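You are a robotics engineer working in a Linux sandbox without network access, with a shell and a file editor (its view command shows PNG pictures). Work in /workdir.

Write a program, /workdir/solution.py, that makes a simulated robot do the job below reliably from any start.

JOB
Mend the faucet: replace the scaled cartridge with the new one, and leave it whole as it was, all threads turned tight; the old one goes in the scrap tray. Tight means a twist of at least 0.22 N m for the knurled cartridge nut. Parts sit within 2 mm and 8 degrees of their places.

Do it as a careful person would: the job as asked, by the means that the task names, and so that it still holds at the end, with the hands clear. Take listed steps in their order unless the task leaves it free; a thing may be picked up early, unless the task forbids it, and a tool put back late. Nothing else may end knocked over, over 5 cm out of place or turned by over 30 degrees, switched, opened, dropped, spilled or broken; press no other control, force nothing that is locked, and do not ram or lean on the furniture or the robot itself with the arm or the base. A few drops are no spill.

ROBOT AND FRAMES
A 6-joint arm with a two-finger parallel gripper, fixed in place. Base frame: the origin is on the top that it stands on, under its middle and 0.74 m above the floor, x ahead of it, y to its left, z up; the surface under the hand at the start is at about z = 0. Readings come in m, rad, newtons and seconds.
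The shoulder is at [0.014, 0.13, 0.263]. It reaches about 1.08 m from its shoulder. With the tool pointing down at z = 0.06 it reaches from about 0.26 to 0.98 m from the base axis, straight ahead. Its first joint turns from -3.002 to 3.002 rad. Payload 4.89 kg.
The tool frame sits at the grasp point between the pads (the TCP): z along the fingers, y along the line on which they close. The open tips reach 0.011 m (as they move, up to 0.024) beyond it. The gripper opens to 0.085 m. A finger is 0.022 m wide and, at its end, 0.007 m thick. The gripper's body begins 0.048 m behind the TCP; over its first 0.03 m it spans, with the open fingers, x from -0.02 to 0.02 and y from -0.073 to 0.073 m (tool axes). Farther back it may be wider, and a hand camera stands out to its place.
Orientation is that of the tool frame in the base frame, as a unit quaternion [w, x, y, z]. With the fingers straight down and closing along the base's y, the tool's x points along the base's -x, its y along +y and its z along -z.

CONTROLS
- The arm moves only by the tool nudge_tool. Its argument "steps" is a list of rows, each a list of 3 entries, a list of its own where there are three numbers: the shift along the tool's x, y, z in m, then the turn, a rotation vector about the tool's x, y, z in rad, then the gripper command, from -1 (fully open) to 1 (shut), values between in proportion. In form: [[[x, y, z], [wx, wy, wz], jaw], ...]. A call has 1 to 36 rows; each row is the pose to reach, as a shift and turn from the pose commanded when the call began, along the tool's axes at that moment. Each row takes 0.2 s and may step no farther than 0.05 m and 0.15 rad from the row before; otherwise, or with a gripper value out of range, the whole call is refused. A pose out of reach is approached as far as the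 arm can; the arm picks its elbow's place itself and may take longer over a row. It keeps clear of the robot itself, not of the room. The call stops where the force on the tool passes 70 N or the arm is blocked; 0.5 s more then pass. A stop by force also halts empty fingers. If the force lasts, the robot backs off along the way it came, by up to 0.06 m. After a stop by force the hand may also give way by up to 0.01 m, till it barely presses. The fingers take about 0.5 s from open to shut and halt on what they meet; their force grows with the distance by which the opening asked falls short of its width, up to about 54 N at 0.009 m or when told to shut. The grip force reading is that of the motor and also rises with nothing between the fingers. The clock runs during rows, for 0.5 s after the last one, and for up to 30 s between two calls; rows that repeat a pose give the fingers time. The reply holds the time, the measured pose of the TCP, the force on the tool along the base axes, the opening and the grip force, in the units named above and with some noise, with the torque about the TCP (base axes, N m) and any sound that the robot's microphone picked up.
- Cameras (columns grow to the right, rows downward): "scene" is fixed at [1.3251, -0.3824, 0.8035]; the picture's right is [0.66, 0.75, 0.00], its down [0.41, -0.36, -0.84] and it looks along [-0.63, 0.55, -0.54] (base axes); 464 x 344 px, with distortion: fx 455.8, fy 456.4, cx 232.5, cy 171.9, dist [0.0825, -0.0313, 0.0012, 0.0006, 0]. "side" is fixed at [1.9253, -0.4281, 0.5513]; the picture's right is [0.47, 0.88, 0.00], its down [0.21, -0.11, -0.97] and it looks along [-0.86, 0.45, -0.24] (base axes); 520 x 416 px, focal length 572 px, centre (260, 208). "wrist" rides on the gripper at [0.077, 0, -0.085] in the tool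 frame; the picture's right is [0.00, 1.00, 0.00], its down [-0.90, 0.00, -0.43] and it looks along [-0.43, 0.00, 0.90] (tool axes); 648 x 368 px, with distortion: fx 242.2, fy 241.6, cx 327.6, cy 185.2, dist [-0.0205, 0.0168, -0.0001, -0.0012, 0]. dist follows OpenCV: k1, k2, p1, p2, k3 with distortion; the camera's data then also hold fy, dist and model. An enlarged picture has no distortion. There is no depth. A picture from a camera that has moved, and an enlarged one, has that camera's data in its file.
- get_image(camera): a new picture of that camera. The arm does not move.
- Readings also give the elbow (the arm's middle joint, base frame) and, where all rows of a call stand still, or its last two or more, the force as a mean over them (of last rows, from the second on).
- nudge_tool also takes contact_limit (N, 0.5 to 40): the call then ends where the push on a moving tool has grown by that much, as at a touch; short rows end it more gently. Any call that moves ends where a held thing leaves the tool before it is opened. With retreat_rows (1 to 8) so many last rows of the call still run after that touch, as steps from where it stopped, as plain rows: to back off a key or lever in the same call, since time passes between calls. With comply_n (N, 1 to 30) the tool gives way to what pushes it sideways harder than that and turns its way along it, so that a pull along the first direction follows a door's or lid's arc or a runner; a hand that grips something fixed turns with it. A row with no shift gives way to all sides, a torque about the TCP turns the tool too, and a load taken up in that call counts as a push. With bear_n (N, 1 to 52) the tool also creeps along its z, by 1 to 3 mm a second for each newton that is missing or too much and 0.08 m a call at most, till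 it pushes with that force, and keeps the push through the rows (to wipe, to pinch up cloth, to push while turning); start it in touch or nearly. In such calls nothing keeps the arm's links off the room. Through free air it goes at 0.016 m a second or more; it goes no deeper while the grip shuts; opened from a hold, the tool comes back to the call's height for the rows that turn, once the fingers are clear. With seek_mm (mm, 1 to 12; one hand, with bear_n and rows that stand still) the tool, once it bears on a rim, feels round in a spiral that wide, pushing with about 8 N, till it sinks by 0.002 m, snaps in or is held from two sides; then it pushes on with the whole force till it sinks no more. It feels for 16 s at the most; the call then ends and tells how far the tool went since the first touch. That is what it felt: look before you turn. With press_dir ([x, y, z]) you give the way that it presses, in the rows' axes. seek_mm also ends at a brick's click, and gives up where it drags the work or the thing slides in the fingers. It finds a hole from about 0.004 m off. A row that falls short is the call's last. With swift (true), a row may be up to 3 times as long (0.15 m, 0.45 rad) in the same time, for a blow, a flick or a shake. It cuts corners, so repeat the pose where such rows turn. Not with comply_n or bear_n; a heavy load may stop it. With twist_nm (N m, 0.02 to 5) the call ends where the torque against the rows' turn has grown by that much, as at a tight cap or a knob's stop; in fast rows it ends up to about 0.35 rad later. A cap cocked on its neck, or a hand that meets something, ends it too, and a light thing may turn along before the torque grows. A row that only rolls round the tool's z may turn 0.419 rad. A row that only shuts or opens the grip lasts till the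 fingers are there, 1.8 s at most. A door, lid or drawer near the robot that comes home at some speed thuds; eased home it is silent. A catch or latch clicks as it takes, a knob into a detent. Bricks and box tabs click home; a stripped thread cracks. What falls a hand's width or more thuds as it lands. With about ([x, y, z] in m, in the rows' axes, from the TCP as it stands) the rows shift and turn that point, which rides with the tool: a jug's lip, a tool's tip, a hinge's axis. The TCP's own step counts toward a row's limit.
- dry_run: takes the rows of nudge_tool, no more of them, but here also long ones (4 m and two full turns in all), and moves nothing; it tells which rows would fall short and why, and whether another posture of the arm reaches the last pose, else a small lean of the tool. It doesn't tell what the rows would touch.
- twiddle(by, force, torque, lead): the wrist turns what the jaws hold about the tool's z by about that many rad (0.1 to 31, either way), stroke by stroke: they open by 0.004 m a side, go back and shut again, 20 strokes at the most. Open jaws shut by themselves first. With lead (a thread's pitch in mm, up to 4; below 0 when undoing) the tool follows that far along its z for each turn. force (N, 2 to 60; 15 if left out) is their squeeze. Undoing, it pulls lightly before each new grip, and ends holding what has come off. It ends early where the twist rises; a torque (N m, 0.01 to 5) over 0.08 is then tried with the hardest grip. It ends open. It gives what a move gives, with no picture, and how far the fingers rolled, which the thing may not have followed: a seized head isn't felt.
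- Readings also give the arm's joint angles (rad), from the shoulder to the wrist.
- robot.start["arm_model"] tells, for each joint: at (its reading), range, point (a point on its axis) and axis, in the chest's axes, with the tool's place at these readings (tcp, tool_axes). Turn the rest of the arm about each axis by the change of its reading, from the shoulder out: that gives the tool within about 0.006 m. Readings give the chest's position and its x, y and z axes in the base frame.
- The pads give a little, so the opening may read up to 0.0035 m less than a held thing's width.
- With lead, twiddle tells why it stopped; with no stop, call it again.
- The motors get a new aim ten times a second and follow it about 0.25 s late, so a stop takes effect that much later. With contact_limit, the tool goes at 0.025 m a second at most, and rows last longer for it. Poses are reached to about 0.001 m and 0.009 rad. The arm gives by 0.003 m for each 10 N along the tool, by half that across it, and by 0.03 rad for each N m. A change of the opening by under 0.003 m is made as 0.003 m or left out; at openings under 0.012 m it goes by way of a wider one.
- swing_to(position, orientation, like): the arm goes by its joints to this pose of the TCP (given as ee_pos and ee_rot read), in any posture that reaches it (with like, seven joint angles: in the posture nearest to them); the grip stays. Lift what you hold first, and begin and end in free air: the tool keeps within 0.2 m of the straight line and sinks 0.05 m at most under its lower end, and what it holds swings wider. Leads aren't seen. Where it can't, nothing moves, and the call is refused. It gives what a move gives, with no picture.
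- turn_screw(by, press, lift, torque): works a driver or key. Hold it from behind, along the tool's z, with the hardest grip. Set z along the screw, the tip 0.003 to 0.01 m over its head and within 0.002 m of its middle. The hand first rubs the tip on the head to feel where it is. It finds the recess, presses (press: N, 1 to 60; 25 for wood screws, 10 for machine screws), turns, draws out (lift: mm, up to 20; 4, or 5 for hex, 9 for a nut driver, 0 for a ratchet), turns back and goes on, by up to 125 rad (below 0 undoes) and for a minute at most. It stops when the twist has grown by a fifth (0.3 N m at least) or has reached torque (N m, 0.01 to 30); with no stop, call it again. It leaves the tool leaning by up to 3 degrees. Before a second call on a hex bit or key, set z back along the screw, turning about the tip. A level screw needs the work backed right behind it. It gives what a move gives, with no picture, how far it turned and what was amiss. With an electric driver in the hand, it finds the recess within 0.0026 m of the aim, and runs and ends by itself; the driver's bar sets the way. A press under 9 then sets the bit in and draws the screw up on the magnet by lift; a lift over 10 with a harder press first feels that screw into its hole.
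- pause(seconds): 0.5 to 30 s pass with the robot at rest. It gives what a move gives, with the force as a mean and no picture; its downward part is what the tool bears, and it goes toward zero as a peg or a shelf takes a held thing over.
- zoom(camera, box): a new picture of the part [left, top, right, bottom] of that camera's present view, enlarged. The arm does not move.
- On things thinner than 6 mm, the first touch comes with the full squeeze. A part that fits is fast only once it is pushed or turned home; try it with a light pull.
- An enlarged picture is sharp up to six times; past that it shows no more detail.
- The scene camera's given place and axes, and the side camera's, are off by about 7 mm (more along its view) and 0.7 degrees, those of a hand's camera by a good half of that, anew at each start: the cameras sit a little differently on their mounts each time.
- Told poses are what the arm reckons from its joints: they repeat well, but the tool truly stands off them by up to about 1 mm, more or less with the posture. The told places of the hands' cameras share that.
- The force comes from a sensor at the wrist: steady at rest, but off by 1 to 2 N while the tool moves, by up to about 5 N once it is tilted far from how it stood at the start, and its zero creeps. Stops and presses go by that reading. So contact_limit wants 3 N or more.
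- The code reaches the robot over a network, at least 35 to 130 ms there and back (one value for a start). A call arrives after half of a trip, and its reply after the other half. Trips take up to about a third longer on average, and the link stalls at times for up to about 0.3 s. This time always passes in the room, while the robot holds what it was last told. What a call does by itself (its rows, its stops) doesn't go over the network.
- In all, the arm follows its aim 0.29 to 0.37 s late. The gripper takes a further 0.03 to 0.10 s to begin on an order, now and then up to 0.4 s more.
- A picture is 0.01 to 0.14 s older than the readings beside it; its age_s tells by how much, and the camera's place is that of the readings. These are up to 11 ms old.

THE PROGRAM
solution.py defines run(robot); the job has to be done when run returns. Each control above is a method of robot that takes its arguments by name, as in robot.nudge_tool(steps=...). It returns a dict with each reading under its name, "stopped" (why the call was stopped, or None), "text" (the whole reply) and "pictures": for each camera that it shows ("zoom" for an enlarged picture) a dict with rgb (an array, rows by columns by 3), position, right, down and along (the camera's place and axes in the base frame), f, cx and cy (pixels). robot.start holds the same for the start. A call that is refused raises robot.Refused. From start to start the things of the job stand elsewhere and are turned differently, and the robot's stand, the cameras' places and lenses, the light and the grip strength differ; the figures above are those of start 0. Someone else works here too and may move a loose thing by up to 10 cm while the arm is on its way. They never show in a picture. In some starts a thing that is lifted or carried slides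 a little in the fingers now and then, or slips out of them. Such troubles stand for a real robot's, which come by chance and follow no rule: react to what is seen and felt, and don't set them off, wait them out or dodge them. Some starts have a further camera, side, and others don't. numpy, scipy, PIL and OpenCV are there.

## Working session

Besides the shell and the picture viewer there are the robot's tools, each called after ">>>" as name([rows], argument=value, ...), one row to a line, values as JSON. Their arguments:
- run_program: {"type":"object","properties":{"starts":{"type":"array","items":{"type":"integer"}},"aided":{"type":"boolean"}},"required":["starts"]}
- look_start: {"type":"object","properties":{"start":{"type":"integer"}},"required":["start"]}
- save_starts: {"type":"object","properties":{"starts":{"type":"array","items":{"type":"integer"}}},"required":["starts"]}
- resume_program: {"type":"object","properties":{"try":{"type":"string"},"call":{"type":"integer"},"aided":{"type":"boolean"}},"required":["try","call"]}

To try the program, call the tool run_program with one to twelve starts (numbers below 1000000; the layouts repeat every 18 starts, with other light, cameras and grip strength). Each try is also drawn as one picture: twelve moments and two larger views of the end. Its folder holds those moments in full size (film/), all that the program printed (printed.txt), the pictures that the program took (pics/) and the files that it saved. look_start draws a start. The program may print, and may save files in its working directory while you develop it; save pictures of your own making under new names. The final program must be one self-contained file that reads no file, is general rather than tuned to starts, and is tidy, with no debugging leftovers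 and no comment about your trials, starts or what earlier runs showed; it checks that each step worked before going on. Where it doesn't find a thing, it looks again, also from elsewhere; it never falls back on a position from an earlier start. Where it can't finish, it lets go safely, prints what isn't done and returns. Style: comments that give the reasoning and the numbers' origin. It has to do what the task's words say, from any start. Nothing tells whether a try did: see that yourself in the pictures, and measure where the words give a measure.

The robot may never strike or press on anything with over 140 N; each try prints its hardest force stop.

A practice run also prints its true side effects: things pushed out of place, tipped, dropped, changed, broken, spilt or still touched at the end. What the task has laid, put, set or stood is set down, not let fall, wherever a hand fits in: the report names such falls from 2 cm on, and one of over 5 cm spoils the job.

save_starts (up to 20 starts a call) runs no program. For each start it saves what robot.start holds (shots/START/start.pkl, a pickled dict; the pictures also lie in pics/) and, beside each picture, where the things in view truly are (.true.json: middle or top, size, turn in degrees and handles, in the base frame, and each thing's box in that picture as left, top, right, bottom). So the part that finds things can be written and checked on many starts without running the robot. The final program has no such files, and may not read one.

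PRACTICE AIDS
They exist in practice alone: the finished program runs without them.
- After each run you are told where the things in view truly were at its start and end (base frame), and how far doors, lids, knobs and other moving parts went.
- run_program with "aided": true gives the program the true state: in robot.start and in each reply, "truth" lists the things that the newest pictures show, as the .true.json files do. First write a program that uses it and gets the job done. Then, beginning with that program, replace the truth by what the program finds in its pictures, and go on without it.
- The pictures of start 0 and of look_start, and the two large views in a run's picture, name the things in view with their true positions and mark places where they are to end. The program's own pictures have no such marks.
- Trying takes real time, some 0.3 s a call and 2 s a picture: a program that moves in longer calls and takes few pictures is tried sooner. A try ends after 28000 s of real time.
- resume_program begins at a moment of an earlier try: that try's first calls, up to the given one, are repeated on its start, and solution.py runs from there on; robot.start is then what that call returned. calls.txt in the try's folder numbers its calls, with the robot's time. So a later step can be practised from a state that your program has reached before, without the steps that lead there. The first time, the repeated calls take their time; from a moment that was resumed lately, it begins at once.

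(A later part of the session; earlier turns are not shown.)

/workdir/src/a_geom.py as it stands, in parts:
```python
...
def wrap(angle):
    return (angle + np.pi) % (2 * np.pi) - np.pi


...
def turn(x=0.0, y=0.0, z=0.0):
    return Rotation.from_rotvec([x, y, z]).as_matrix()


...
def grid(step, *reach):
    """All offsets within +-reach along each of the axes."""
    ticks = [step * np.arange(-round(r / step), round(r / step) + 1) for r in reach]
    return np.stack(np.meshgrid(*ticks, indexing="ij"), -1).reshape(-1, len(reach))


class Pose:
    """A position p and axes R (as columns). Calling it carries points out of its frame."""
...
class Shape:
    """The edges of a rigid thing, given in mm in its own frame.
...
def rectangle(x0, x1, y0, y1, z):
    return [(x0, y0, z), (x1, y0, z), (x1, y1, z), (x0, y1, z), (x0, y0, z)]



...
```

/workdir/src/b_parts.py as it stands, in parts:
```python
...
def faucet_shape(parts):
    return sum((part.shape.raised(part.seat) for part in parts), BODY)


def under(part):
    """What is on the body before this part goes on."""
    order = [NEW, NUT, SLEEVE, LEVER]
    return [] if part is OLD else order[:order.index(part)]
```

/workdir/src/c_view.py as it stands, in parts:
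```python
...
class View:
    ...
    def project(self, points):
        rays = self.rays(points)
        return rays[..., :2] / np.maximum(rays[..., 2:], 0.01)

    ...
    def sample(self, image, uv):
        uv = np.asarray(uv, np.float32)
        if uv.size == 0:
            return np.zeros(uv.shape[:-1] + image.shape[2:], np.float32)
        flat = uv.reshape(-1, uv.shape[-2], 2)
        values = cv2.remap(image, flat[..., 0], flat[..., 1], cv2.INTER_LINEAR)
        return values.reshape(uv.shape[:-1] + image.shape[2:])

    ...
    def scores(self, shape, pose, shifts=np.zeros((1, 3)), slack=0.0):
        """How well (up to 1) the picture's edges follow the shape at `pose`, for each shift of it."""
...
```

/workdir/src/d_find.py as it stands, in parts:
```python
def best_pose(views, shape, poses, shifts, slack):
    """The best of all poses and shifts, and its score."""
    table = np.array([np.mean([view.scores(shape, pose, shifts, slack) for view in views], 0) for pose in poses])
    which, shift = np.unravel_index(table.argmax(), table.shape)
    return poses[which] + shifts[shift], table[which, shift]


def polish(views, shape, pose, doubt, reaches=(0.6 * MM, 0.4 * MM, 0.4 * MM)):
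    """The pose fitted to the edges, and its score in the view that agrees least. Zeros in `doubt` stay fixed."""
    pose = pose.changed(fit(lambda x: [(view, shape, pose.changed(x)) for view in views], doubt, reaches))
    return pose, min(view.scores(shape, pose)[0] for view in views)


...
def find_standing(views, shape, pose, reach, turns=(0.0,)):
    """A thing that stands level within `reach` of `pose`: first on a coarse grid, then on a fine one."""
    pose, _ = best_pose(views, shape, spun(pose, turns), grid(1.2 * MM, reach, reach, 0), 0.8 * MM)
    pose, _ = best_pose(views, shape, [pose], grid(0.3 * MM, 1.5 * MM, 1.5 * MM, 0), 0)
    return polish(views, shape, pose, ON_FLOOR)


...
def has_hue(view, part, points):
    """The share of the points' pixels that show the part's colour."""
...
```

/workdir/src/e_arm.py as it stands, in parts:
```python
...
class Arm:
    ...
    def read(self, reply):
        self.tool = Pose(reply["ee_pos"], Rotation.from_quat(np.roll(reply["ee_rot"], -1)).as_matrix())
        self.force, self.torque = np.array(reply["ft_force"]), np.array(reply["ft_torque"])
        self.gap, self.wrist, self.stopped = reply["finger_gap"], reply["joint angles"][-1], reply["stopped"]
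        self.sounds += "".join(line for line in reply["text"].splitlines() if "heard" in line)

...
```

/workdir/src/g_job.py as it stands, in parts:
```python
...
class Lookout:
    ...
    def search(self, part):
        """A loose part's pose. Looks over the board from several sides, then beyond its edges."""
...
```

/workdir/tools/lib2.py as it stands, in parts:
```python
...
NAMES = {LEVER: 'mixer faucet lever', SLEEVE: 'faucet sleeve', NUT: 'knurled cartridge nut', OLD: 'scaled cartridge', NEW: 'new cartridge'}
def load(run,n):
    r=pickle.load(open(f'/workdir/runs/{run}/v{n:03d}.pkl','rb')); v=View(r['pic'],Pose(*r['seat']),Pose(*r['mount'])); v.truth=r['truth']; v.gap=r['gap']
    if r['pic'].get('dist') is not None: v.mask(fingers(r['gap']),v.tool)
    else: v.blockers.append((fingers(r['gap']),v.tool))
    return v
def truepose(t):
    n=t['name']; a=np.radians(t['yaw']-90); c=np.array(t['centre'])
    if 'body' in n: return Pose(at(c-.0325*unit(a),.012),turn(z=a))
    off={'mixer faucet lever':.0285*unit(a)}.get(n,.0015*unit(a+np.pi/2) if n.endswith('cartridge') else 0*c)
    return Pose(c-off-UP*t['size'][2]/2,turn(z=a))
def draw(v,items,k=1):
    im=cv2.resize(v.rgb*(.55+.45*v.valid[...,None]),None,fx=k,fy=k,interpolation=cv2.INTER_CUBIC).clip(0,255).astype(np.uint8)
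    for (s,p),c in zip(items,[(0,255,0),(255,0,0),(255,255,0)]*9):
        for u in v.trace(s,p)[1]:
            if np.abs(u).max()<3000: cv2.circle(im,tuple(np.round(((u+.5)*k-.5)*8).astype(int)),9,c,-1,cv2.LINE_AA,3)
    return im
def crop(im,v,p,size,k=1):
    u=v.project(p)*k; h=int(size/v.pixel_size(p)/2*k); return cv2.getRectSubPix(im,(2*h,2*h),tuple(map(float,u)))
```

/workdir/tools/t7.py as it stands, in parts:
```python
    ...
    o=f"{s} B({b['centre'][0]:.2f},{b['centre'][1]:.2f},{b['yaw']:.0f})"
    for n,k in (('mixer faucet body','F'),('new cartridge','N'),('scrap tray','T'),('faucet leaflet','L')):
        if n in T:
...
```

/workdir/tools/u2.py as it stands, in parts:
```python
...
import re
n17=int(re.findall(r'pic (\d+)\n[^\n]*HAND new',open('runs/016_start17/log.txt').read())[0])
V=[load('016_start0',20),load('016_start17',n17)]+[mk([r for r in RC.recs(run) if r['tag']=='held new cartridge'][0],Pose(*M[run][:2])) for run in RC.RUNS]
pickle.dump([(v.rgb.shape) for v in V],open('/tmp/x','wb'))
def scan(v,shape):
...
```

```bash
cd /workdir && cat > tools/t_abs.py <<'EOF'
exec(open('/workdir/tools/lib2.py').read())
import re
P={p.name:p for p in (LEVER,SLEEVE,NUT,OLD,NEW)}
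order=[NEW,NUT,SLEEVE,LEVER]
def onf(view,part,faucet):
    view.blockers.append((faucet_shape(under(part)), faucet))
    heights = np.outer(np.arange(-1, 26, 0.5) * MM, UP)
    pose, _ = best_pose([view], part.shape, [faucet+part.seat*UP], heights, 0.5 * MM)
    pose, score = polish([view], part.shape, pose, (0.3 * MM, 0.3 * MM, 2 * MM, 2 * DEG, 2 * DEG, 5 * DEG))
    view.blockers.pop(); return score,(pose.p[2]-faucet.p[2]-part.seat)*1e3
for run in sorted(glob.glob('/workdir/runs/020_start*')+glob.glob('/workdir/runs/016_start*')):
    run=run.split('/')[-1]; t=open(f'/workdir/runs/{run}/log.txt').read(); out=[]
    for n,name in re.findall(r'pic (\d+)\n.*standing.*\n.*ONFAUCET (\D+) \d\S+ off seat \(.*?\) \(',t):
        v=load(run,int(n)); part=P[name]; f=truepose(v.truth['mixer faucet body']); f,_=find_standing([v],FOOT,f,3*MM,np.array([-1,0,1])*DEG)
        s,dz=onf(v,part,f); k=order.index(NEW if part is OLD else part)
        txt=f'{part.name[:3] if part is not NUT else "nut"} {s:.2f}'
        if k<3: s2,dz2=onf(v,order[k+1],f); txt+=f'(abs+ {s2:.2f} {dz2:.0f})'
        if k>0: s2,dz2=onf(v,order[k-1],f); txt+=f'(hid- {s2:.2f})'
        out.append(txt)
    print(run,' | '.join(out))
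EOF
python tools/t_abs.py
```

```text
016_start0 lev 0.90(hid- 0.46) | sle 0.78(abs+ 0.21 -1)(hid- 0.76) | nut 0.84(abs+ 0.44 -1)(hid- 0.40) | sca 0.78(abs+ 0.21 4) | new 0.81(abs+ 0.18 10) | nut 0.88(abs+ 0.44 -2)(hid- 0.45) | nut 0.86(abs+ 0.50 -1)(hid- 0.42) | sle 0.73(abs+ 0.24 -0)(hid- 0.64) | lev 0.85(hid- 0.39)
016_start17 lev 0.87(hid- 0.49) | sle 0.73(abs+ 0.15 -2)(hid- 0.66) | nut 0.87(abs+ 0.43 -1)(hid- 0.38) | sca 0.78(abs+ 0.18 4) | new 0.79(abs+ 0.26 -1) | nut 0.85(abs+ 0.37 -1)(hid- 0.46) | nut 0.87(abs+ 0.43 -1)(hid- 0.40) | sle 0.72(abs+ 0.15 -2)(hid- 0.69) | lev 0.85(hid- 0.48) | lev 0.88(hid- 0.47)
020_start1 lev 0.89(hid- 0.47) | sle 0.80(abs+ 0.27 -1)(hid- 0.75) | nut 0.82(abs+ 0.50 -2)(hid- 0.42) | sca 0.73(abs+ 0.23 4) | new 0.75(abs+ 0.18 9) | nut 0.89(abs+ 0.43 -2)(hid- 0.47) | sle 0.68(abs+ 0.28 1)(hid- 0.62) | lev 0.92(hid- 0.47) | lev 0.91(hid- 0.47)
020_start12 lev 0.88(hid- 0.49) | sle 0.74(abs+ 0.22 5)(hid- 0.70) | nut 0.89(abs+ 0.42 -2)(hid- 0.50) | sca 0.73(abs+ 0.22 9) | new 0.80(abs+ 0.16 9) | nut 0.86(abs+ 0.45 -2)(hid- 0.41) | sle 0.75(abs+ 0.23 5)(hid- 0.72) | lev 0.87(hid- 0.40)
020_start15 lev 0.75(hid- 0.56) | sle 0.65(abs+ 0.17 -2)(hid- 0.58) | nut 0.88(abs+ 0.53 -1)(hid- 0.38) | sca 0.73(abs+ 0.20 10) | new 0.73(abs+ 0.18 9) | nut 0.85(abs+ 0.43 -2)(hid- 0.49) | sle 0.63(abs+ 0.13 -1)(hid- 0.58) | lev 0.77(hid- 0.54)
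020_start17 lev 0.87(hid- 0.52) | sle 0.66(abs+ 0.16 -2)(hid- 0.68) | nut 0.85(abs+ 0.53 -2)(hid- 0.39) | sca 0.69(abs+ 0.28 4) | new 0.79(abs+ 0.23 5) | nut 0.86(abs+ 0.50 -1)(hid- 0.45) | sle 0.68(abs+ 0.26 -1)(hid- 0.80) | lev 0.90(hid- 0.45)
020_start2 lev 0.82(hid- 0.47) | sle 0.79(abs+ 0.27 -0)(hid- 0.75) | nut 0.87(abs+ 0.56 -2)(hid- 0.36) | sca 0.72(abs+ 0.26 10) | new 0.72(abs+ 0.20 -0) | nut 0.85(abs+ 0.63 -2)(hid- 0.48) | sle 0.81(abs+ 0.23 -0)(hid- 0.74) | lev 0.79(hid- 0.44)
020_start8 lev 0.85(hid- 0.64) | sle 0.29(abs+ 0.16 -1)(hid- 0.37) | nut 0.88(abs+ 0.43 -1)(hid- 0.36) | sca 0.77(abs+ 0.28 6) | new 0.79(abs+ 0.30 6) | nut 0.85(abs+ 0.58 -1)(hid- 0.41) | sle 0.69(abs+ 0.13 -1)(hid- 0.80) | sle 0.50(abs+ 0.15 2)(hid- 0.83) | lev 0.81(hid- 0.43)
```

```bash
cd /workdir && cat > tools/t_abs2.py <<'EOF'
exec(open('/workdir/tools/lib2.py').read())
import re
P={p.name:p for p in (LEVER,SLEEVE,NUT,OLD,NEW)}
ims=[]
for run in sorted(glob.glob('/workdir/runs/020_start*')+glob.glob('/workdir/runs/016_start*')):
    run=run.split('/')[-1]; t=open(f'/workdir/runs/{run}/log.txt').read(); out=[]
    for n,name in re.findall(r'pic (\d+)\n.*standing.*\n.*ONFAUCET (\D+) \d\S+ off seat \(.*?\) \(',t):
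        v=load(run,int(n)); part=P[name]; f0=truepose(v.truth['mixer faucet body']); f,s=find_standing([v],FOOT,f0,3*MM,np.array([-1,0,1])*DEG)
        pose=f+NUT.seat*UP
        a=has_hue(v,NUT,pose(grid(2 * MM, NUT.radius / 2, NUT.radius / 2, NUT.waist / 2)+ NUT.waist * UP))
        out.append(f'{part.name[:3] if part is not NUT else "NUT"} {a:.2f}')
        if run=='020_start8' and part in (SLEEVE,NUT) and len(ims)<4:
            print(n,s,(f.p-f0.p)*1e3); ims.append(draw(v,[(FOOT,f),(part.shape,f+part.seat*UP)]))
    print(run,' | '.join(out))
cv2.imwrite('view/a.png',np.vstack([np.hstack(ims[:2]),np.hstack(ims[2:4])])[...,::-1])
EOF
python tools/t_abs2.py
```

```text
016_start0 lev 0.00 | sle 0.00 | NUT 0.36 | sca 0.02 | new 0.02 | NUT 0.25 | NUT 0.47 | sle 0.04 | lev 0.01
016_start17 lev 0.01 | sle 0.01 | NUT 0.61 | sca 0.04 | new 0.00 | NUT 0.25 | NUT 0.43 | sle 0.03 | lev 0.02 | lev 0.01
020_start1 lev 0.00 | sle 0.00 | NUT 0.00 | sca 0.01 | new 0.00 | NUT 0.01 | sle 0.00 | lev 0.00 | lev 0.00
020_start12 lev 0.02 | sle 0.01 | NUT 0.48 | sca 0.01 | new 0.00 | NUT 0.49 | sle 0.04 | lev 0.02
020_start15 lev 0.00 | sle 0.00 | NUT 0.62 | sca 0.02 | new 0.00 | NUT 0.20 | sle 0.00 | lev 0.00
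020_start17 lev 0.01 | sle 0.00 | NUT 0.61 | sca 0.03 | new 0.00 | NUT 0.28 | sle 0.00 | lev 0.00
020_start2 lev 0.00 | sle 0.00 | NUT 0.11 | sca 0.01 | new 0.00 | NUT 0.00 | sle 0.00 | lev 0.00
11 0.6440256 [3.97 2.16 0.  ]
13 0.84066933 [0.81 0.9  0.  ]
25 0.8465491 [0.07 0.95 0.  ]
29 0.703608 [-0.57 -1.07  0.  ]
020_start8 lev 0.00 | sle 0.01 | NUT 0.65 | sca 0.02 | new 0.02 | NUT 0.42 | sle 0.03 | sle 0.04 | lev 0.00
```

View /workdir/view/a.png

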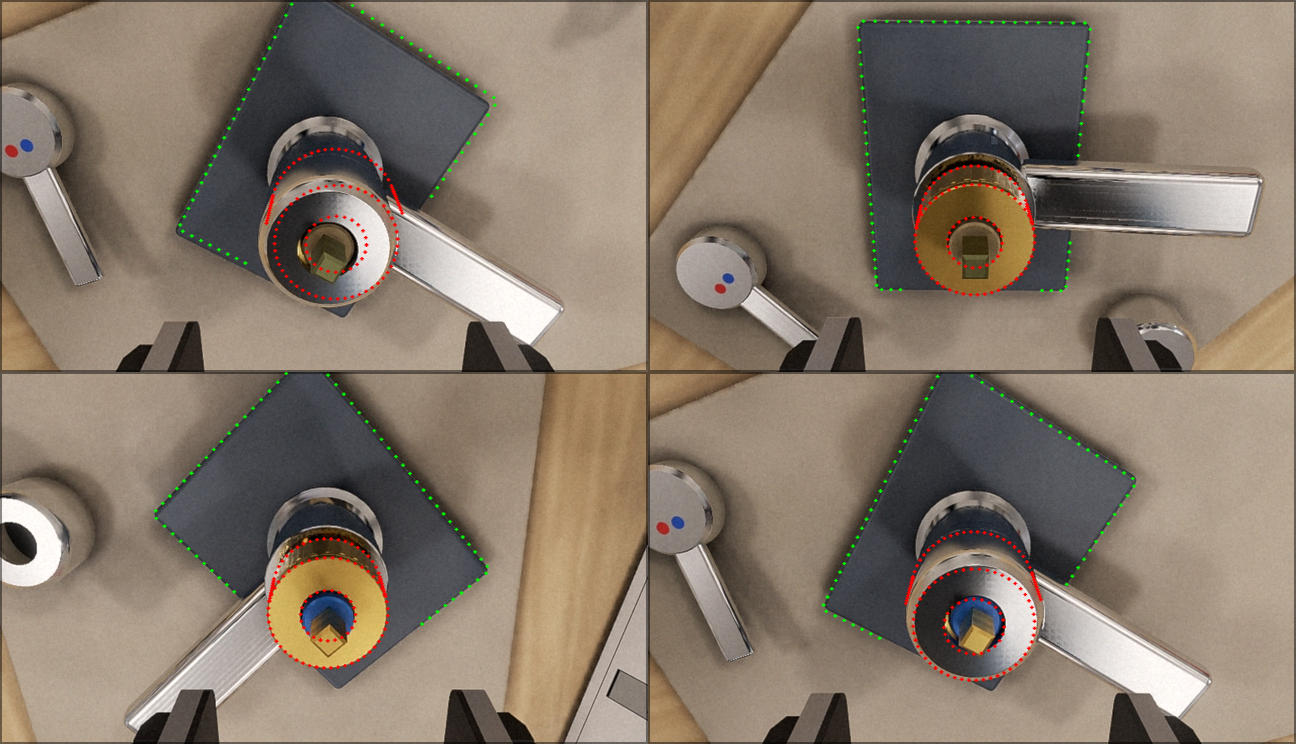

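```bash
cd /workdir && cat > tools/t_abs3.py <<'EOF'
exec(open('/workdir/tools/lib2.py').read())
import re
ims=[]
for run in sorted(glob.glob('/workdir/runs/020_start*')+glob.glob('/workdir/runs/016_start*')):
    run=run.split('/')[-1]; t=open(f'/workdir/runs/{run}/log.txt').read(); out=[]; row=[]
    for n in re.findall(r'pic (\d+)\n.*standing.*\n.*ONFAUCET cartridge nut',t)[:2]+re.findall(r'pic (\d+)\n.*standing.*\n.*CONFIRM cartridge nut',t)[:1]+re.findall(r'pic (\d+)\n.*standing.*\n.*ONFAUCET sleeve',t)[:1]:
        v=load(run,int(n)); tt=v.truth.get(NAMES[NUT]) or v.truth[NAMES[SLEEVE]]; p=truepose(tt)
        pts=p(Shape(rings=[(13,22.5),(15,22.5),(17,22.5)]).fixed[:,:3]); lg=np.log(v.sample(v.smooth,v.project(pts))+8)
        out.append(f'{tt["name"][-6:]} r-b {np.percentile(lg[:,0]-lg[:,2],[10,50,90])}')
        row.append(cv2.resize(crop(v.rgb.astype(np.uint8),v,p([0,0,.012]),.07),(140,140)))
    print(run,'board',f'{np.median(np.log(v.rgb[...,0]+8)-np.log(v.rgb[...,2]+8)):.2f}',' | '.join(out)); ims.append(np.vstack(row))
cv2.imwrite('view/a.png',np.hstack(ims)[...,::-1])
EOF
python tools/t_abs3.py
```

```text
016_start0 board 0.10 ge nut r-b [0.63 0.81 0.9 ] | ge nut r-b [0.5  0.61 0.85] | ge nut r-b [0.64 0.78 0.83] | ge nut r-b [-0.13 -0.09 -0.03]
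016_start17 board 0.10 ge nut r-b [0.84 0.89 0.94] | ge nut r-b [0.55 0.67 0.85] | ge nut r-b [0.59 0.74 0.83] | ge nut r-b [-0.01 -0.    0.01]
020_start1 board -0.01 ge nut r-b [0.47 0.62 0.75] | ge nut r-b [0.34 0.42 0.64] | ge nut r-b [0.43 0.58 0.69] | ge nut r-b [-0.25 -0.12 -0.04]
020_start12 board 0.13 ge nut r-b [0.63 0.75 0.89] | ge nut r-b [0.89 0.94 0.98] | ge nut r-b [0.86 0.89 0.95] | ge nut r-b [-0.14  0.03  0.06]
020_start15 board 0.12 ge nut r-b [0.84 0.9  0.94] | ge nut r-b [0.55 0.63 0.82] | ge nut r-b [0.47 0.68 0.8 ] | ge nut r-b [-0.01  0.01  0.08]
020_start17 board 0.11 ge nut r-b [0.82 0.9  0.94] | ge nut r-b [0.63 0.67 0.85] | ge nut r-b [0.59 0.74 0.82] | ge nut r-b [-0.01 -0.    0.02]
020_start2 board 0.00 ge nut r-b [0.73 0.77 0.83] | ge nut r-b [0.36 0.48 0.65] | ge nut r-b [0.46 0.62 0.69] | ge nut r-b [-0.15 -0.13 -0.06]
020_start8 board 0.22 ge nut r-b [0.88 1.   1.13] | ge nut r-b [0.72 0.77 0.95] | ge nut r-b [0.79 0.93 0.97] | ge nut r-b [-0.03  0.03  0.07]
```

View /workdir/view/a.png

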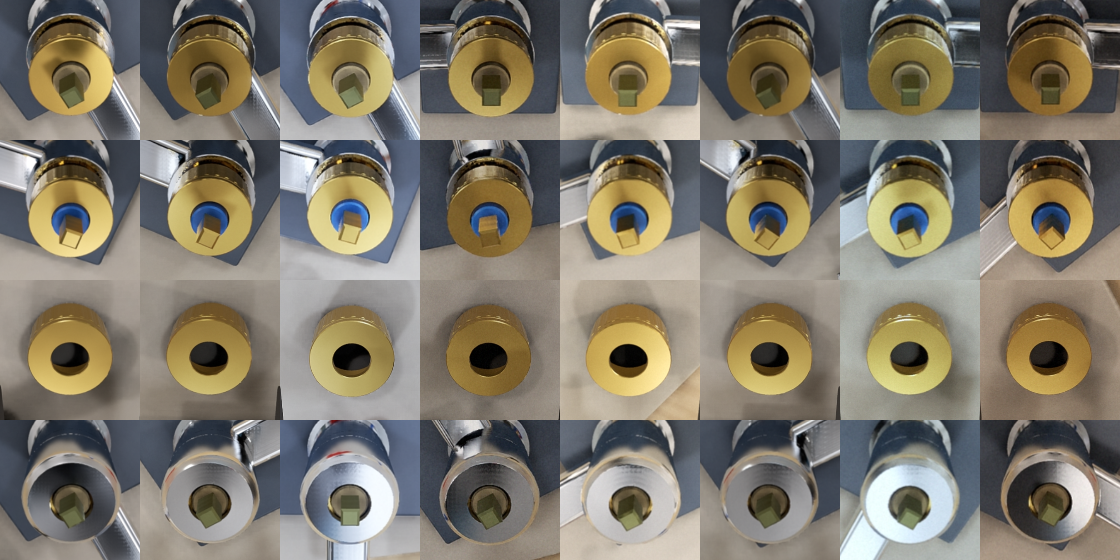

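```bash
cd /workdir && cat > tools/t_plate.py <<'EOF'
exec(open('/workdir/tools/lib2.py').read())
import re
bx=[((-50, -65, 0), (50, 65, 15)), ((0, -14, 45), (115, 14, 64)),((-22, -22, 15), (22, 22, 110))]
V={'top':FOOT,
 'both':Shape(paths=[rectangle(-50, 50, -65, 65, 15),rectangle(-50, 50, -65, 65, 0)], spacing=5,boxes=bx),
 'both1':Shape(paths=[rectangle(-50, 50, -65, 65, 15),rectangle(-50, 50, -65, 65, 1)], spacing=5,boxes=bx)}
res={k:[] for k in V}
rng=np.random.default_rng(0)
for run in sorted(glob.glob('/workdir/runs/020_start*')+glob.glob('/workdir/runs/016_start*')):
    run=run.split('/')[-1]; t=open(f'/workdir/runs/{run}/log.txt').read()
    ns=re.findall(r'pic (\d+)\n.*standing.*\n(?:.*pic.*\n.*HAND|.*ONFAUCET)',t); r={k:[] for k in V}
    for n in ns:
        v=load(run,int(n)); f0=truepose(v.truth['mixer faucet body']); sh=np.r_[rng.uniform(-2,2,2),0]*MM
        for k,s in V.items():
            f,sc=find_standing([v],s,f0+sh,6*MM,np.array([-2,0,2])*DEG); r[k].append([*(f.p-f0.p)[:2]*1e3,wrap(f.azimuth-f0.azimuth)/DEG,sc])
    print(run,end=' ')
    for k in V:
        a=np.array(r[k]); res[k]+=list(a); e=np.hypot(a[:,0],a[:,1]); print(f'| {k} rms {np.sqrt((e**2).mean()):.2f} max {e.max():.1f} yaw {np.abs(a[:,2]).max():.1f} minsc {a[:,3].min():.2f}',end=' ')
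    print()
EOF
python tools/t_plate.py
```

```text
016_start0 | top rms 1.03 max 1.5 yaw 0.3 minsc 0.71 | both rms 1.46 max 2.8 yaw 0.3 minsc 0.54 | both1 rms 1.45 max 2.8 yaw 0.3 minsc 0.54 
016_start17 | top rms 0.77 max 1.6 yaw 0.6 minsc 0.46 | both rms 0.90 max 2.0 yaw 0.6 minsc 0.36 | both1 rms 0.90 max 2.0 yaw 0.6 minsc 0.36 
020_start1 | top rms 0.49 max 1.0 yaw 0.5 minsc 0.85 | both rms 1.14 max 1.8 yaw 0.5 minsc 0.83 | both1 rms 1.10 max 1.8 yaw 0.5 minsc 0.83 
020_start12 | top rms 0.58 max 0.9 yaw 0.3 minsc 0.66 | both rms 1.12 max 2.2 yaw 0.3 minsc 0.66 | both1 rms 1.07 max 2.1 yaw 0.3 minsc 0.66 
020_start15 | top rms 0.82 max 1.1 yaw 0.5 minsc 0.77 | both rms 1.09 max 2.0 yaw 0.5 minsc 0.77 | both1 rms 1.07 max 1.9 yaw 0.5 minsc 0.77 
020_start17 | top rms 0.86 max 1.2 yaw 0.5 minsc 0.75 | both rms 1.41 max 3.0 yaw 0.5 minsc 0.70 | both1 rms 1.39 max 3.0 yaw 0.5 minsc 0.70 
020_start2 | top rms 0.65 max 1.4 yaw 0.5 minsc 0.68 | both rms 0.96 max 1.9 yaw 0.5 minsc 0.72 | both1 rms 0.94 max 1.8 yaw 0.5 minsc 0.72 
020_start8 | top rms 1.51 max 3.9 yaw 0.5 minsc 0.70 | both rms 1.94 max 4.5 yaw 0.5 minsc 0.64 | both1 rms 1.97 max 4.5 yaw 0.5 minsc 0.64 
```

```bash
cd /workdir && cat > tools/t_plate2.py <<'EOF'
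exec(open('/workdir/tools/lib2.py').read())
ims=[]
for run,n in (('020_start8',11),('020_start8',29),('020_start1',11),('016_start0',11)):
    v=load(run,n); f0=truepose(v.truth['mixer faucet body']); print(v.truth['mixer faucet body'], v.camera.p)
    v.rgb=255*(v.rgb/255)**.6
    ims.append(draw(v,[(Shape(paths=[rectangle(-50, 50, -65, 65, 15)], spacing=12),f0),(Shape(paths=[rectangle(-50, 50, -65, 65, 0)], spacing=12),f0)],2)[:560,250:1100])
cv2.imwrite('view/a.png',np.vstack([np.hstack(ims[:2]),np.hstack(ims[2:4])])[...,::-1])
EOF
python tools/t_plate2.py | cut -c1-250
```

```text
{'name': 'mixer faucet body', 'centre': [0.418, 0.229, 0.057], 'size': [0.13, 0.165, 0.09], 'yaw': 42.0, 'tilt': 0, 'foot_top_z': [0.012, 0.102]} [0.42 0.32 0.29]
{'name': 'mixer faucet body', 'centre': [0.418, 0.23, 0.057], 'size': [0.13, 0.165, 0.09], 'yaw': 41.0, 'tilt': 0, 'foot_top_z': [0.012, 0.102]} [0.42 0.32 0.29]
{'name': 'mixer faucet body', 'centre': [0.467, 0.208, 0.057], 'size': [0.13, 0.165, 0.09], 'yaw': -9.0, 'tilt': 0, 'foot_top_z': [0.012, 0.102]} [0.48 0.31 0.29]
{'name': 'mixer faucet body', 'centre': [0.517, 0.302, 0.057], 'size': [0.13, 0.165, 0.09], 'yaw': -6.0, 'tilt': 0, 'foot_top_z': [0.012, 0.102]} [0.57 0.4  0.29]
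```

View /workdir/view/a.png

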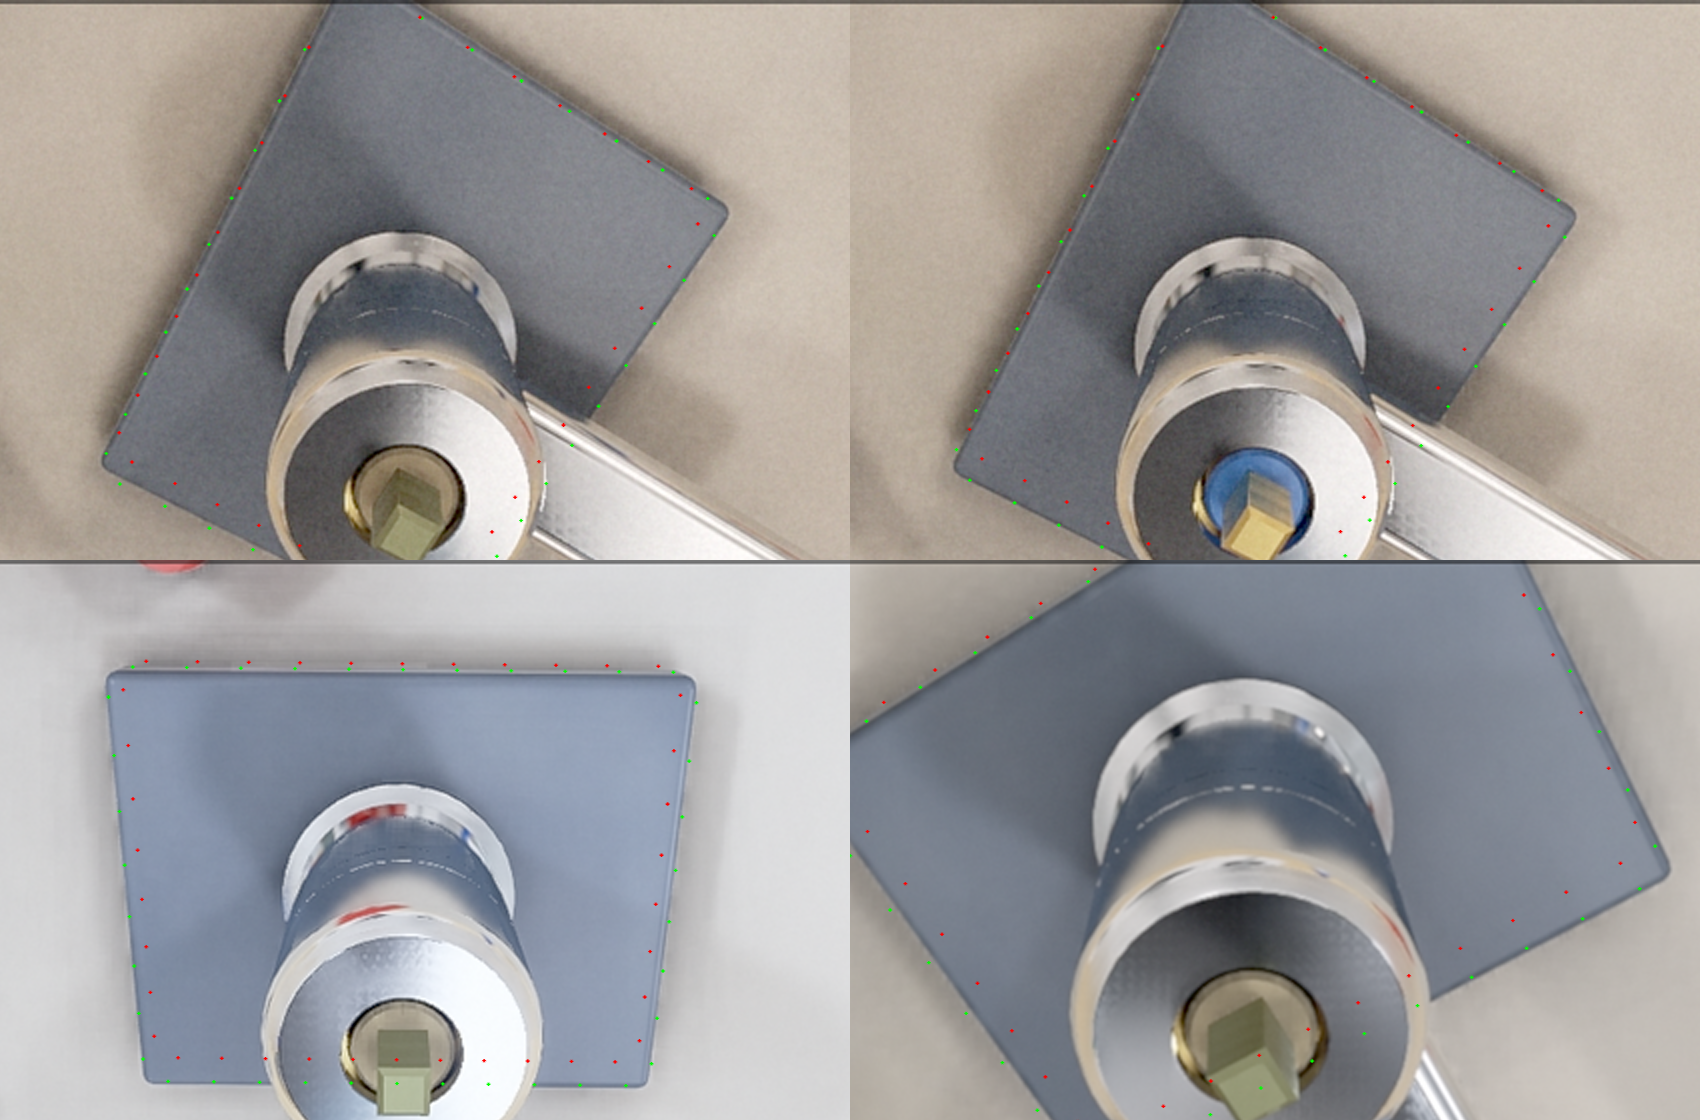

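```bash
cd /workdir && cat > tools/t_plate.py <<'EOF'
exec(open('/workdir/tools/lib2.py').read())
import re
bx=lambda z:[((-50, -65, 0), (50, 65, z)), ((0, -14, 45), (115, 14, 64)),((-22, -22, 15), (22, 22, 110))]
S=lambda z:Shape(paths=[rectangle(-50, 50, -65, 65, z)], spacing=5,boxes=bx(z))
V={'15/1':(S(15),1),'15/3':(S(15),3),'12.5/1':(S(12.5),1),'12.5/3':(S(12.5),3),'11/3':(S(11),3),'12.5/5':(S(12.5),5)}
rng=np.random.default_rng(0); tot={k:[] for k in V}
for run in sorted(glob.glob('/workdir/runs/020_start*')+glob.glob('/workdir/runs/016_start*')):
    run=run.split('/')[-1]; t=open(f'/workdir/runs/{run}/log.txt').read()
    ns=re.findall(r'pic (\d+)\n.*standing.*\n(?:.*pic.*\n.*HAND|.*ONFAUCET)',t); r={k:[] for k in V}
    for n in ns:
        v=load(run,int(n)); f0=truepose(v.truth['mixer faucet body']); sh=np.r_[rng.uniform(-2,2,2),0]*MM; fa=v.faint
        for k,(s,m) in V.items():
            v.faint=fa*m; v.fields={}
            f,sc=find_standing([v],s,f0+sh,6*MM,np.array([-2,0,2])*DEG); r[k].append([*(f.p-f0.p)[:2]*1e3,wrap(f.azimuth-f0.azimuth)/DEG,sc])
    print(run[4:],end=' ')
    for k in V:
        a=np.array(r[k]); e=np.hypot(a[:,0],a[:,1]); tot[k]+=list(e); print(f'| {k} {np.sqrt((e**2).mean()):.2f} {e.max():.1f} s{a[:,3].min():.2f}',end=' ')
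    print()
print({k:round(float(np.sqrt(np.mean(np.square(e)))),2) for k,e in tot.items()})
EOF
python tools/t_plate.py
```

```text
start0 | 15/1 1.03 1.5 s0.71 | 15/3 1.03 1.5 s0.52 | 12.5/1 1.63 2.9 s0.67 | 12.5/3 2.19 6.0 s0.36 | 11/3 2.61 5.2 s0.31 | 12.5/5 3.06 9.4 s0.27 
start17 | 15/1 0.77 1.6 s0.46 | 15/3 1.92 7.9 s0.26 | 12.5/1 2.51 8.2 s0.37 | 12.5/3 3.24 9.1 s0.29 | 11/3 3.76 10.5 s0.31 | 12.5/5 3.12 9.1 s0.23 
start1 | 15/1 0.49 1.0 s0.85 | 15/3 0.50 1.0 s0.52 | 12.5/1 1.53 2.0 s0.73 | 12.5/3 1.60 2.2 s0.41 | 11/3 2.23 3.3 s0.34 | 12.5/5 1.60 2.2 s0.23 
start12 | 15/1 0.58 0.9 s0.66 | 15/3 0.58 0.9 s0.54 | 12.5/1 1.89 2.8 s0.70 | 12.5/3 1.77 2.4 s0.39 | 11/3 2.13 3.0 s0.39 | 12.5/5 1.56 2.4 s0.24 
start15 | 15/1 0.82 1.1 s0.77 | 15/3 0.78 1.1 s0.47 | 12.5/1 1.58 2.5 s0.65 | 12.5/3 1.64 3.0 s0.37 | 11/3 2.35 3.8 s0.35 | 12.5/5 1.64 2.9 s0.23 
start17 | 15/1 0.86 1.2 s0.75 | 15/3 1.59 3.8 s0.35 | 12.5/1 1.77 2.4 s0.73 | 12.5/3 2.08 4.1 s0.44 | 11/3 2.67 4.5 s0.38 | 12.5/5 2.09 4.2 s0.26 
start2 | 15/1 0.65 1.4 s0.68 | 15/3 0.52 0.9 s0.40 | 12.5/1 1.47 2.1 s0.67 | 12.5/3 1.48 2.0 s0.34 | 11/3 1.94 2.9 s0.35 | 12.5/5 1.45 2.0 s0.20 
start8 | 15/1 1.51 3.9 s0.70 | 15/3 1.91 4.5 s0.38 | 12.5/1 1.73 2.6 s0.76 | 12.5/3 1.95 4.0 s0.45 | 11/3 2.98 4.7 s0.38 | 12.5/5 1.68 2.6 s0.31 
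{'15/1': 0.89, '15/3': 1.3, '12.5/1': 1.84, '12.5/3': 2.14, '11/3': 2.72, '12.5/5': 2.19}
```

```bash
cd /workdir && cat > tools/t_plate3.py <<'EOF'
exec(open('/workdir/tools/lib2.py').read())
import re
items=[]
for run in ['020_start1','020_start12','020_start15','020_start2','016_start0','020_start8']:
    t=open(f'/workdir/runs/{run}/log.txt').read()
    m=re.search(r'CAL .* faucet \((\S+) (\S+) (\S+)\) az=(\S+)',t); f=Pose(np.array(list(map(float,m.groups()[:3])))*MM,turn(z=float(m[4])*DEG))
    for n,name in re.findall(r'pic (\d+)\n.*standing.*\n.*ONFAUCET (\D+) \d\S+ off seat \(.*?\) \(',t)[:5]:
        v=load(run,int(n)); items.append((v,f,name))
occ=Shape(tubes=[(0,23.5,19,110)],boxes=[((0, -14, 45), (115, 14, 64))])
def sc(shape,blk=occ):
    out=[]
    for v,f,name in items:
        if name=='lever': continue
        v.blockers.append((blk,f)); out.append(v.scores(shape,f,grid(.3*MM,.6*MM,.6*MM,0)).max()); v.blockers.pop()
    return np.mean(out)
print('plate z x grow'); 
for z in (13,14,15,16,17): print(z,[round(sc(Shape(paths=[rectangle(-50-g,50+g,-65-g,65+g,z)],spacing=5)),2) for g in (-1,-.5,0,.5)])
print('flange')
for z in (15,16,17,18,19,20): print(z,[round(sc(Shape(rings=[(r,z)])),2) for r in np.arange(25,29.6,.5)])
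print('spout side y, z')
none=Shape(tubes=[(0,23.5,19,110)])
for z in range(50,70,2): print(z,[round(sc(Shape(paths=[[(30,-y,z),(112,-y,z)],[(30,y,z),(112,y,z)]]),none),2) for y in np.arange(10,15.1,.5)])
EOF
python tools/t_plate3.py | sed 's/np.float64//g; s/[()]//g'
```

```text
plate z x grow
13 [np.float320.61, np.float320.72, np.float320.79, np.float320.84]
14 [np.float320.67, np.float320.77, np.float320.85, np.float320.83]
15 [np.float320.74, np.float320.8, np.float320.87, np.float320.79]
16 [np.float320.79, np.float320.86, np.float320.86, np.float320.71]
17 [np.float320.81, np.float320.88, np.float320.82, np.float320.62]
flange
15 [np.float320.51, np.float320.66, np.float320.77, np.float320.84, np.float320.86, np.float320.79, np.float320.61, np.float320.43, np.float320.34, np.float320.27]
16 [np.float320.47, np.float320.65, np.float320.77, np.float320.86, np.float320.87, np.float320.83, np.float320.65, np.float320.45, np.float320.34, np.float320.27]
17 [np.float320.42, np.float320.64, np.float320.78, np.float320.87, np.float320.89, np.float320.87, np.float320.7, np.float320.47, np.float320.34, np.float320.26]
18 [np.float320.37, np.float320.59, np.float320.78, np.float320.88, np.float320.9, np.float320.88, np.float320.74, np.float320.49, np.float320.34, np.float320.26]
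19 [np.float320.32, np.float320.56, np.float320.77, np.float320.88, np.float320.91, np.float320.9, np.float320.77, np.float320.52, np.float320.35, np.float320.25]
20 [np.float320.29, np.float320.52, np.float320.76, np.float320.88, np.float320.92, np.float320.9, np.float320.79, np.float320.55, np.float320.37, np.float320.25]
spout side y, z
50 [np.float320.61, np.float320.61, np.float320.62, np.float320.63, np.float320.64, np.float320.64, np.float320.65, np.float320.66, np.float320.62, np.float320.6, np.float320.49]
52 [np.float320.63, np.float320.65, np.float320.66, np.float320.68, np.float320.67, np.float320.67, np.float320.68, np.float320.67, np.float320.67, np.float320.64, np.float320.51]
54 [np.float320.66, np.float320.69, np.float320.72, np.float320.72, np.float320.7, np.float320.69, np.float320.7, np.float320.7, np.float320.69, np.float320.64, np.float320.51]
56 [np.float320.72, np.float320.74, np.float320.76, np.float320.75, np.float320.74, np.float320.74, np.float320.73, np.float320.7, np.float320.69, np.float320.61, np.float320.48]
58 [np.float320.75, np.float320.76, np.float320.77, np.float320.78, np.float320.77, np.float320.77, np.float320.74, np.float320.7, np.float320.68, np.float320.56, np.float320.45]
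60 [np.float320.76, np.float320.78, np.float320.8, np.float320.8, np.float320.8, np.float320.78, np.float320.74, np.float320.69, np.float320.63, np.float320.5, np.float320.4]
62 [np.float320.77, np.float320.79, np.float320.81, np.float320.81, np.float320.8, np.float320.78, np.float320.73, np.float320.65, np.float320.55, np.float320.43, np.float320.36]
64 [np.float320.78, np.float320.8, np.float320.8, np.float320.79, np.float320.78, np.float320.75, np.float320.69, np.float320.6, np.float320.48, np.float320.39, np.float320.32]
66 [np.float320.77, np.float320.78, np.float320.78, np.float320.77, np.float320.74, np.float320.7, np.float320.64, np.float320.55, np.float320.43, np.float320.36, np.float320.29]
68 [np.float320.76, np.float320.76, np.float320.73, np.float320.71, np.float320.68, np.float320.65, np.float320.58, np.float320.5, np.float320.41, np.float320.37, np.float320.29]
```

```bash
cd /workdir && python - <<'EOF'
import re
s=open('tools/t_plate.py').read()
i=s.index('bx='); j=s.index('rng=')
s=s[:i]+'''
def S(z,g,fl,sp=2.5):
    a=Shape(paths=[rectangle(-50-g, 50+g, -65-g, 65+g, z)], spacing=5,boxes=[((-50, -65, 0), (50, 65, 15)), ((0, -14, 45), (115, 14, 64))])
    o=Shape(boxes=[((-22, -22, 15), (22, 22, 110))]) if not fl else Shape(rings=[(27,fl)],spacing=sp,boxes=[((-20,-20,20),(20,20,110)),((-23.5,-12,20),(23.5,12,110)),((-12,-23.5,20),(12,23.5,110))])
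    return a+o
V={'old':(FOOT,1),'fl19':(S(15,0,19),1),'fl19d':(S(15,0,19,1.2),1),'fl17d':(S(15,0,17,1.2),1),'fl21d':(S(15,0,21,1.2),1),'16.5':(S(16.5,-.4,19,1.2),1)}
'''+s[j:]
open('tools/t_plate.py','w').write(s)
EOF
python tools/t_plate.py
```

```text
start0 | old 1.03 1.5 s0.71 | fl19 1.01 1.4 s0.71 | fl19d 1.00 1.4 s0.70 | fl17d 1.01 1.7 s0.67 | fl21d 1.04 1.5 s0.69 | 16.5 1.06 1.5 s0.67 
start17 | old 0.77 1.6 s0.46 | fl19 0.67 1.3 s0.55 | fl19d 0.66 1.3 s0.65 | fl17d 0.79 1.4 s0.65 | fl21d 0.62 1.1 s0.67 | 16.5 0.63 1.2 s0.66 
start1 | old 0.49 1.0 s0.85 | fl19 0.51 1.0 s0.86 | fl19d 0.52 1.0 s0.87 | fl17d 0.54 1.0 s0.86 | fl21d 0.49 1.0 s0.86 | 16.5 0.59 1.1 s0.86 
start12 | old 0.58 0.9 s0.66 | fl19 0.59 0.9 s0.62 | fl19d 0.65 1.2 s0.67 | fl17d 0.68 1.4 s0.66 | fl21d 0.58 0.9 s0.60 | 16.5 0.53 1.1 s0.68 
start15 | old 0.82 1.1 s0.77 | fl19 0.76 1.1 s0.85 | fl19d 0.77 1.0 s0.87 | fl17d 0.80 1.2 s0.82 | fl21d 0.80 1.0 s0.86 | 16.5 0.76 1.0 s0.84 
start17 | old 0.86 1.2 s0.75 | fl19 0.83 1.0 s0.78 | fl19d 0.84 1.1 s0.82 | fl17d 0.90 1.2 s0.81 | fl21d 0.82 1.1 s0.82 | 16.5 0.81 1.0 s0.80 
start2 | old 0.65 1.4 s0.68 | fl19 0.51 0.9 s0.79 | fl19d 0.51 0.9 s0.81 | fl17d 0.57 0.9 s0.82 | fl21d 0.49 0.9 s0.80 | 16.5 0.41 0.7 s0.81 
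start8 | old 1.51 3.9 s0.70 | fl19 1.07 1.3 s0.69 | fl19d 1.01 1.4 s0.82 | fl17d 1.03 1.5 s0.81 | fl21d 1.03 1.5 s0.81 | 16.5 1.00 1.4 s0.82 
{'old': 0.89, 'fl19': 0.77, 'fl19d': 0.76, 'fl17d': 0.81, 'fl21d': 0.76, '16.5': 0.75}
```

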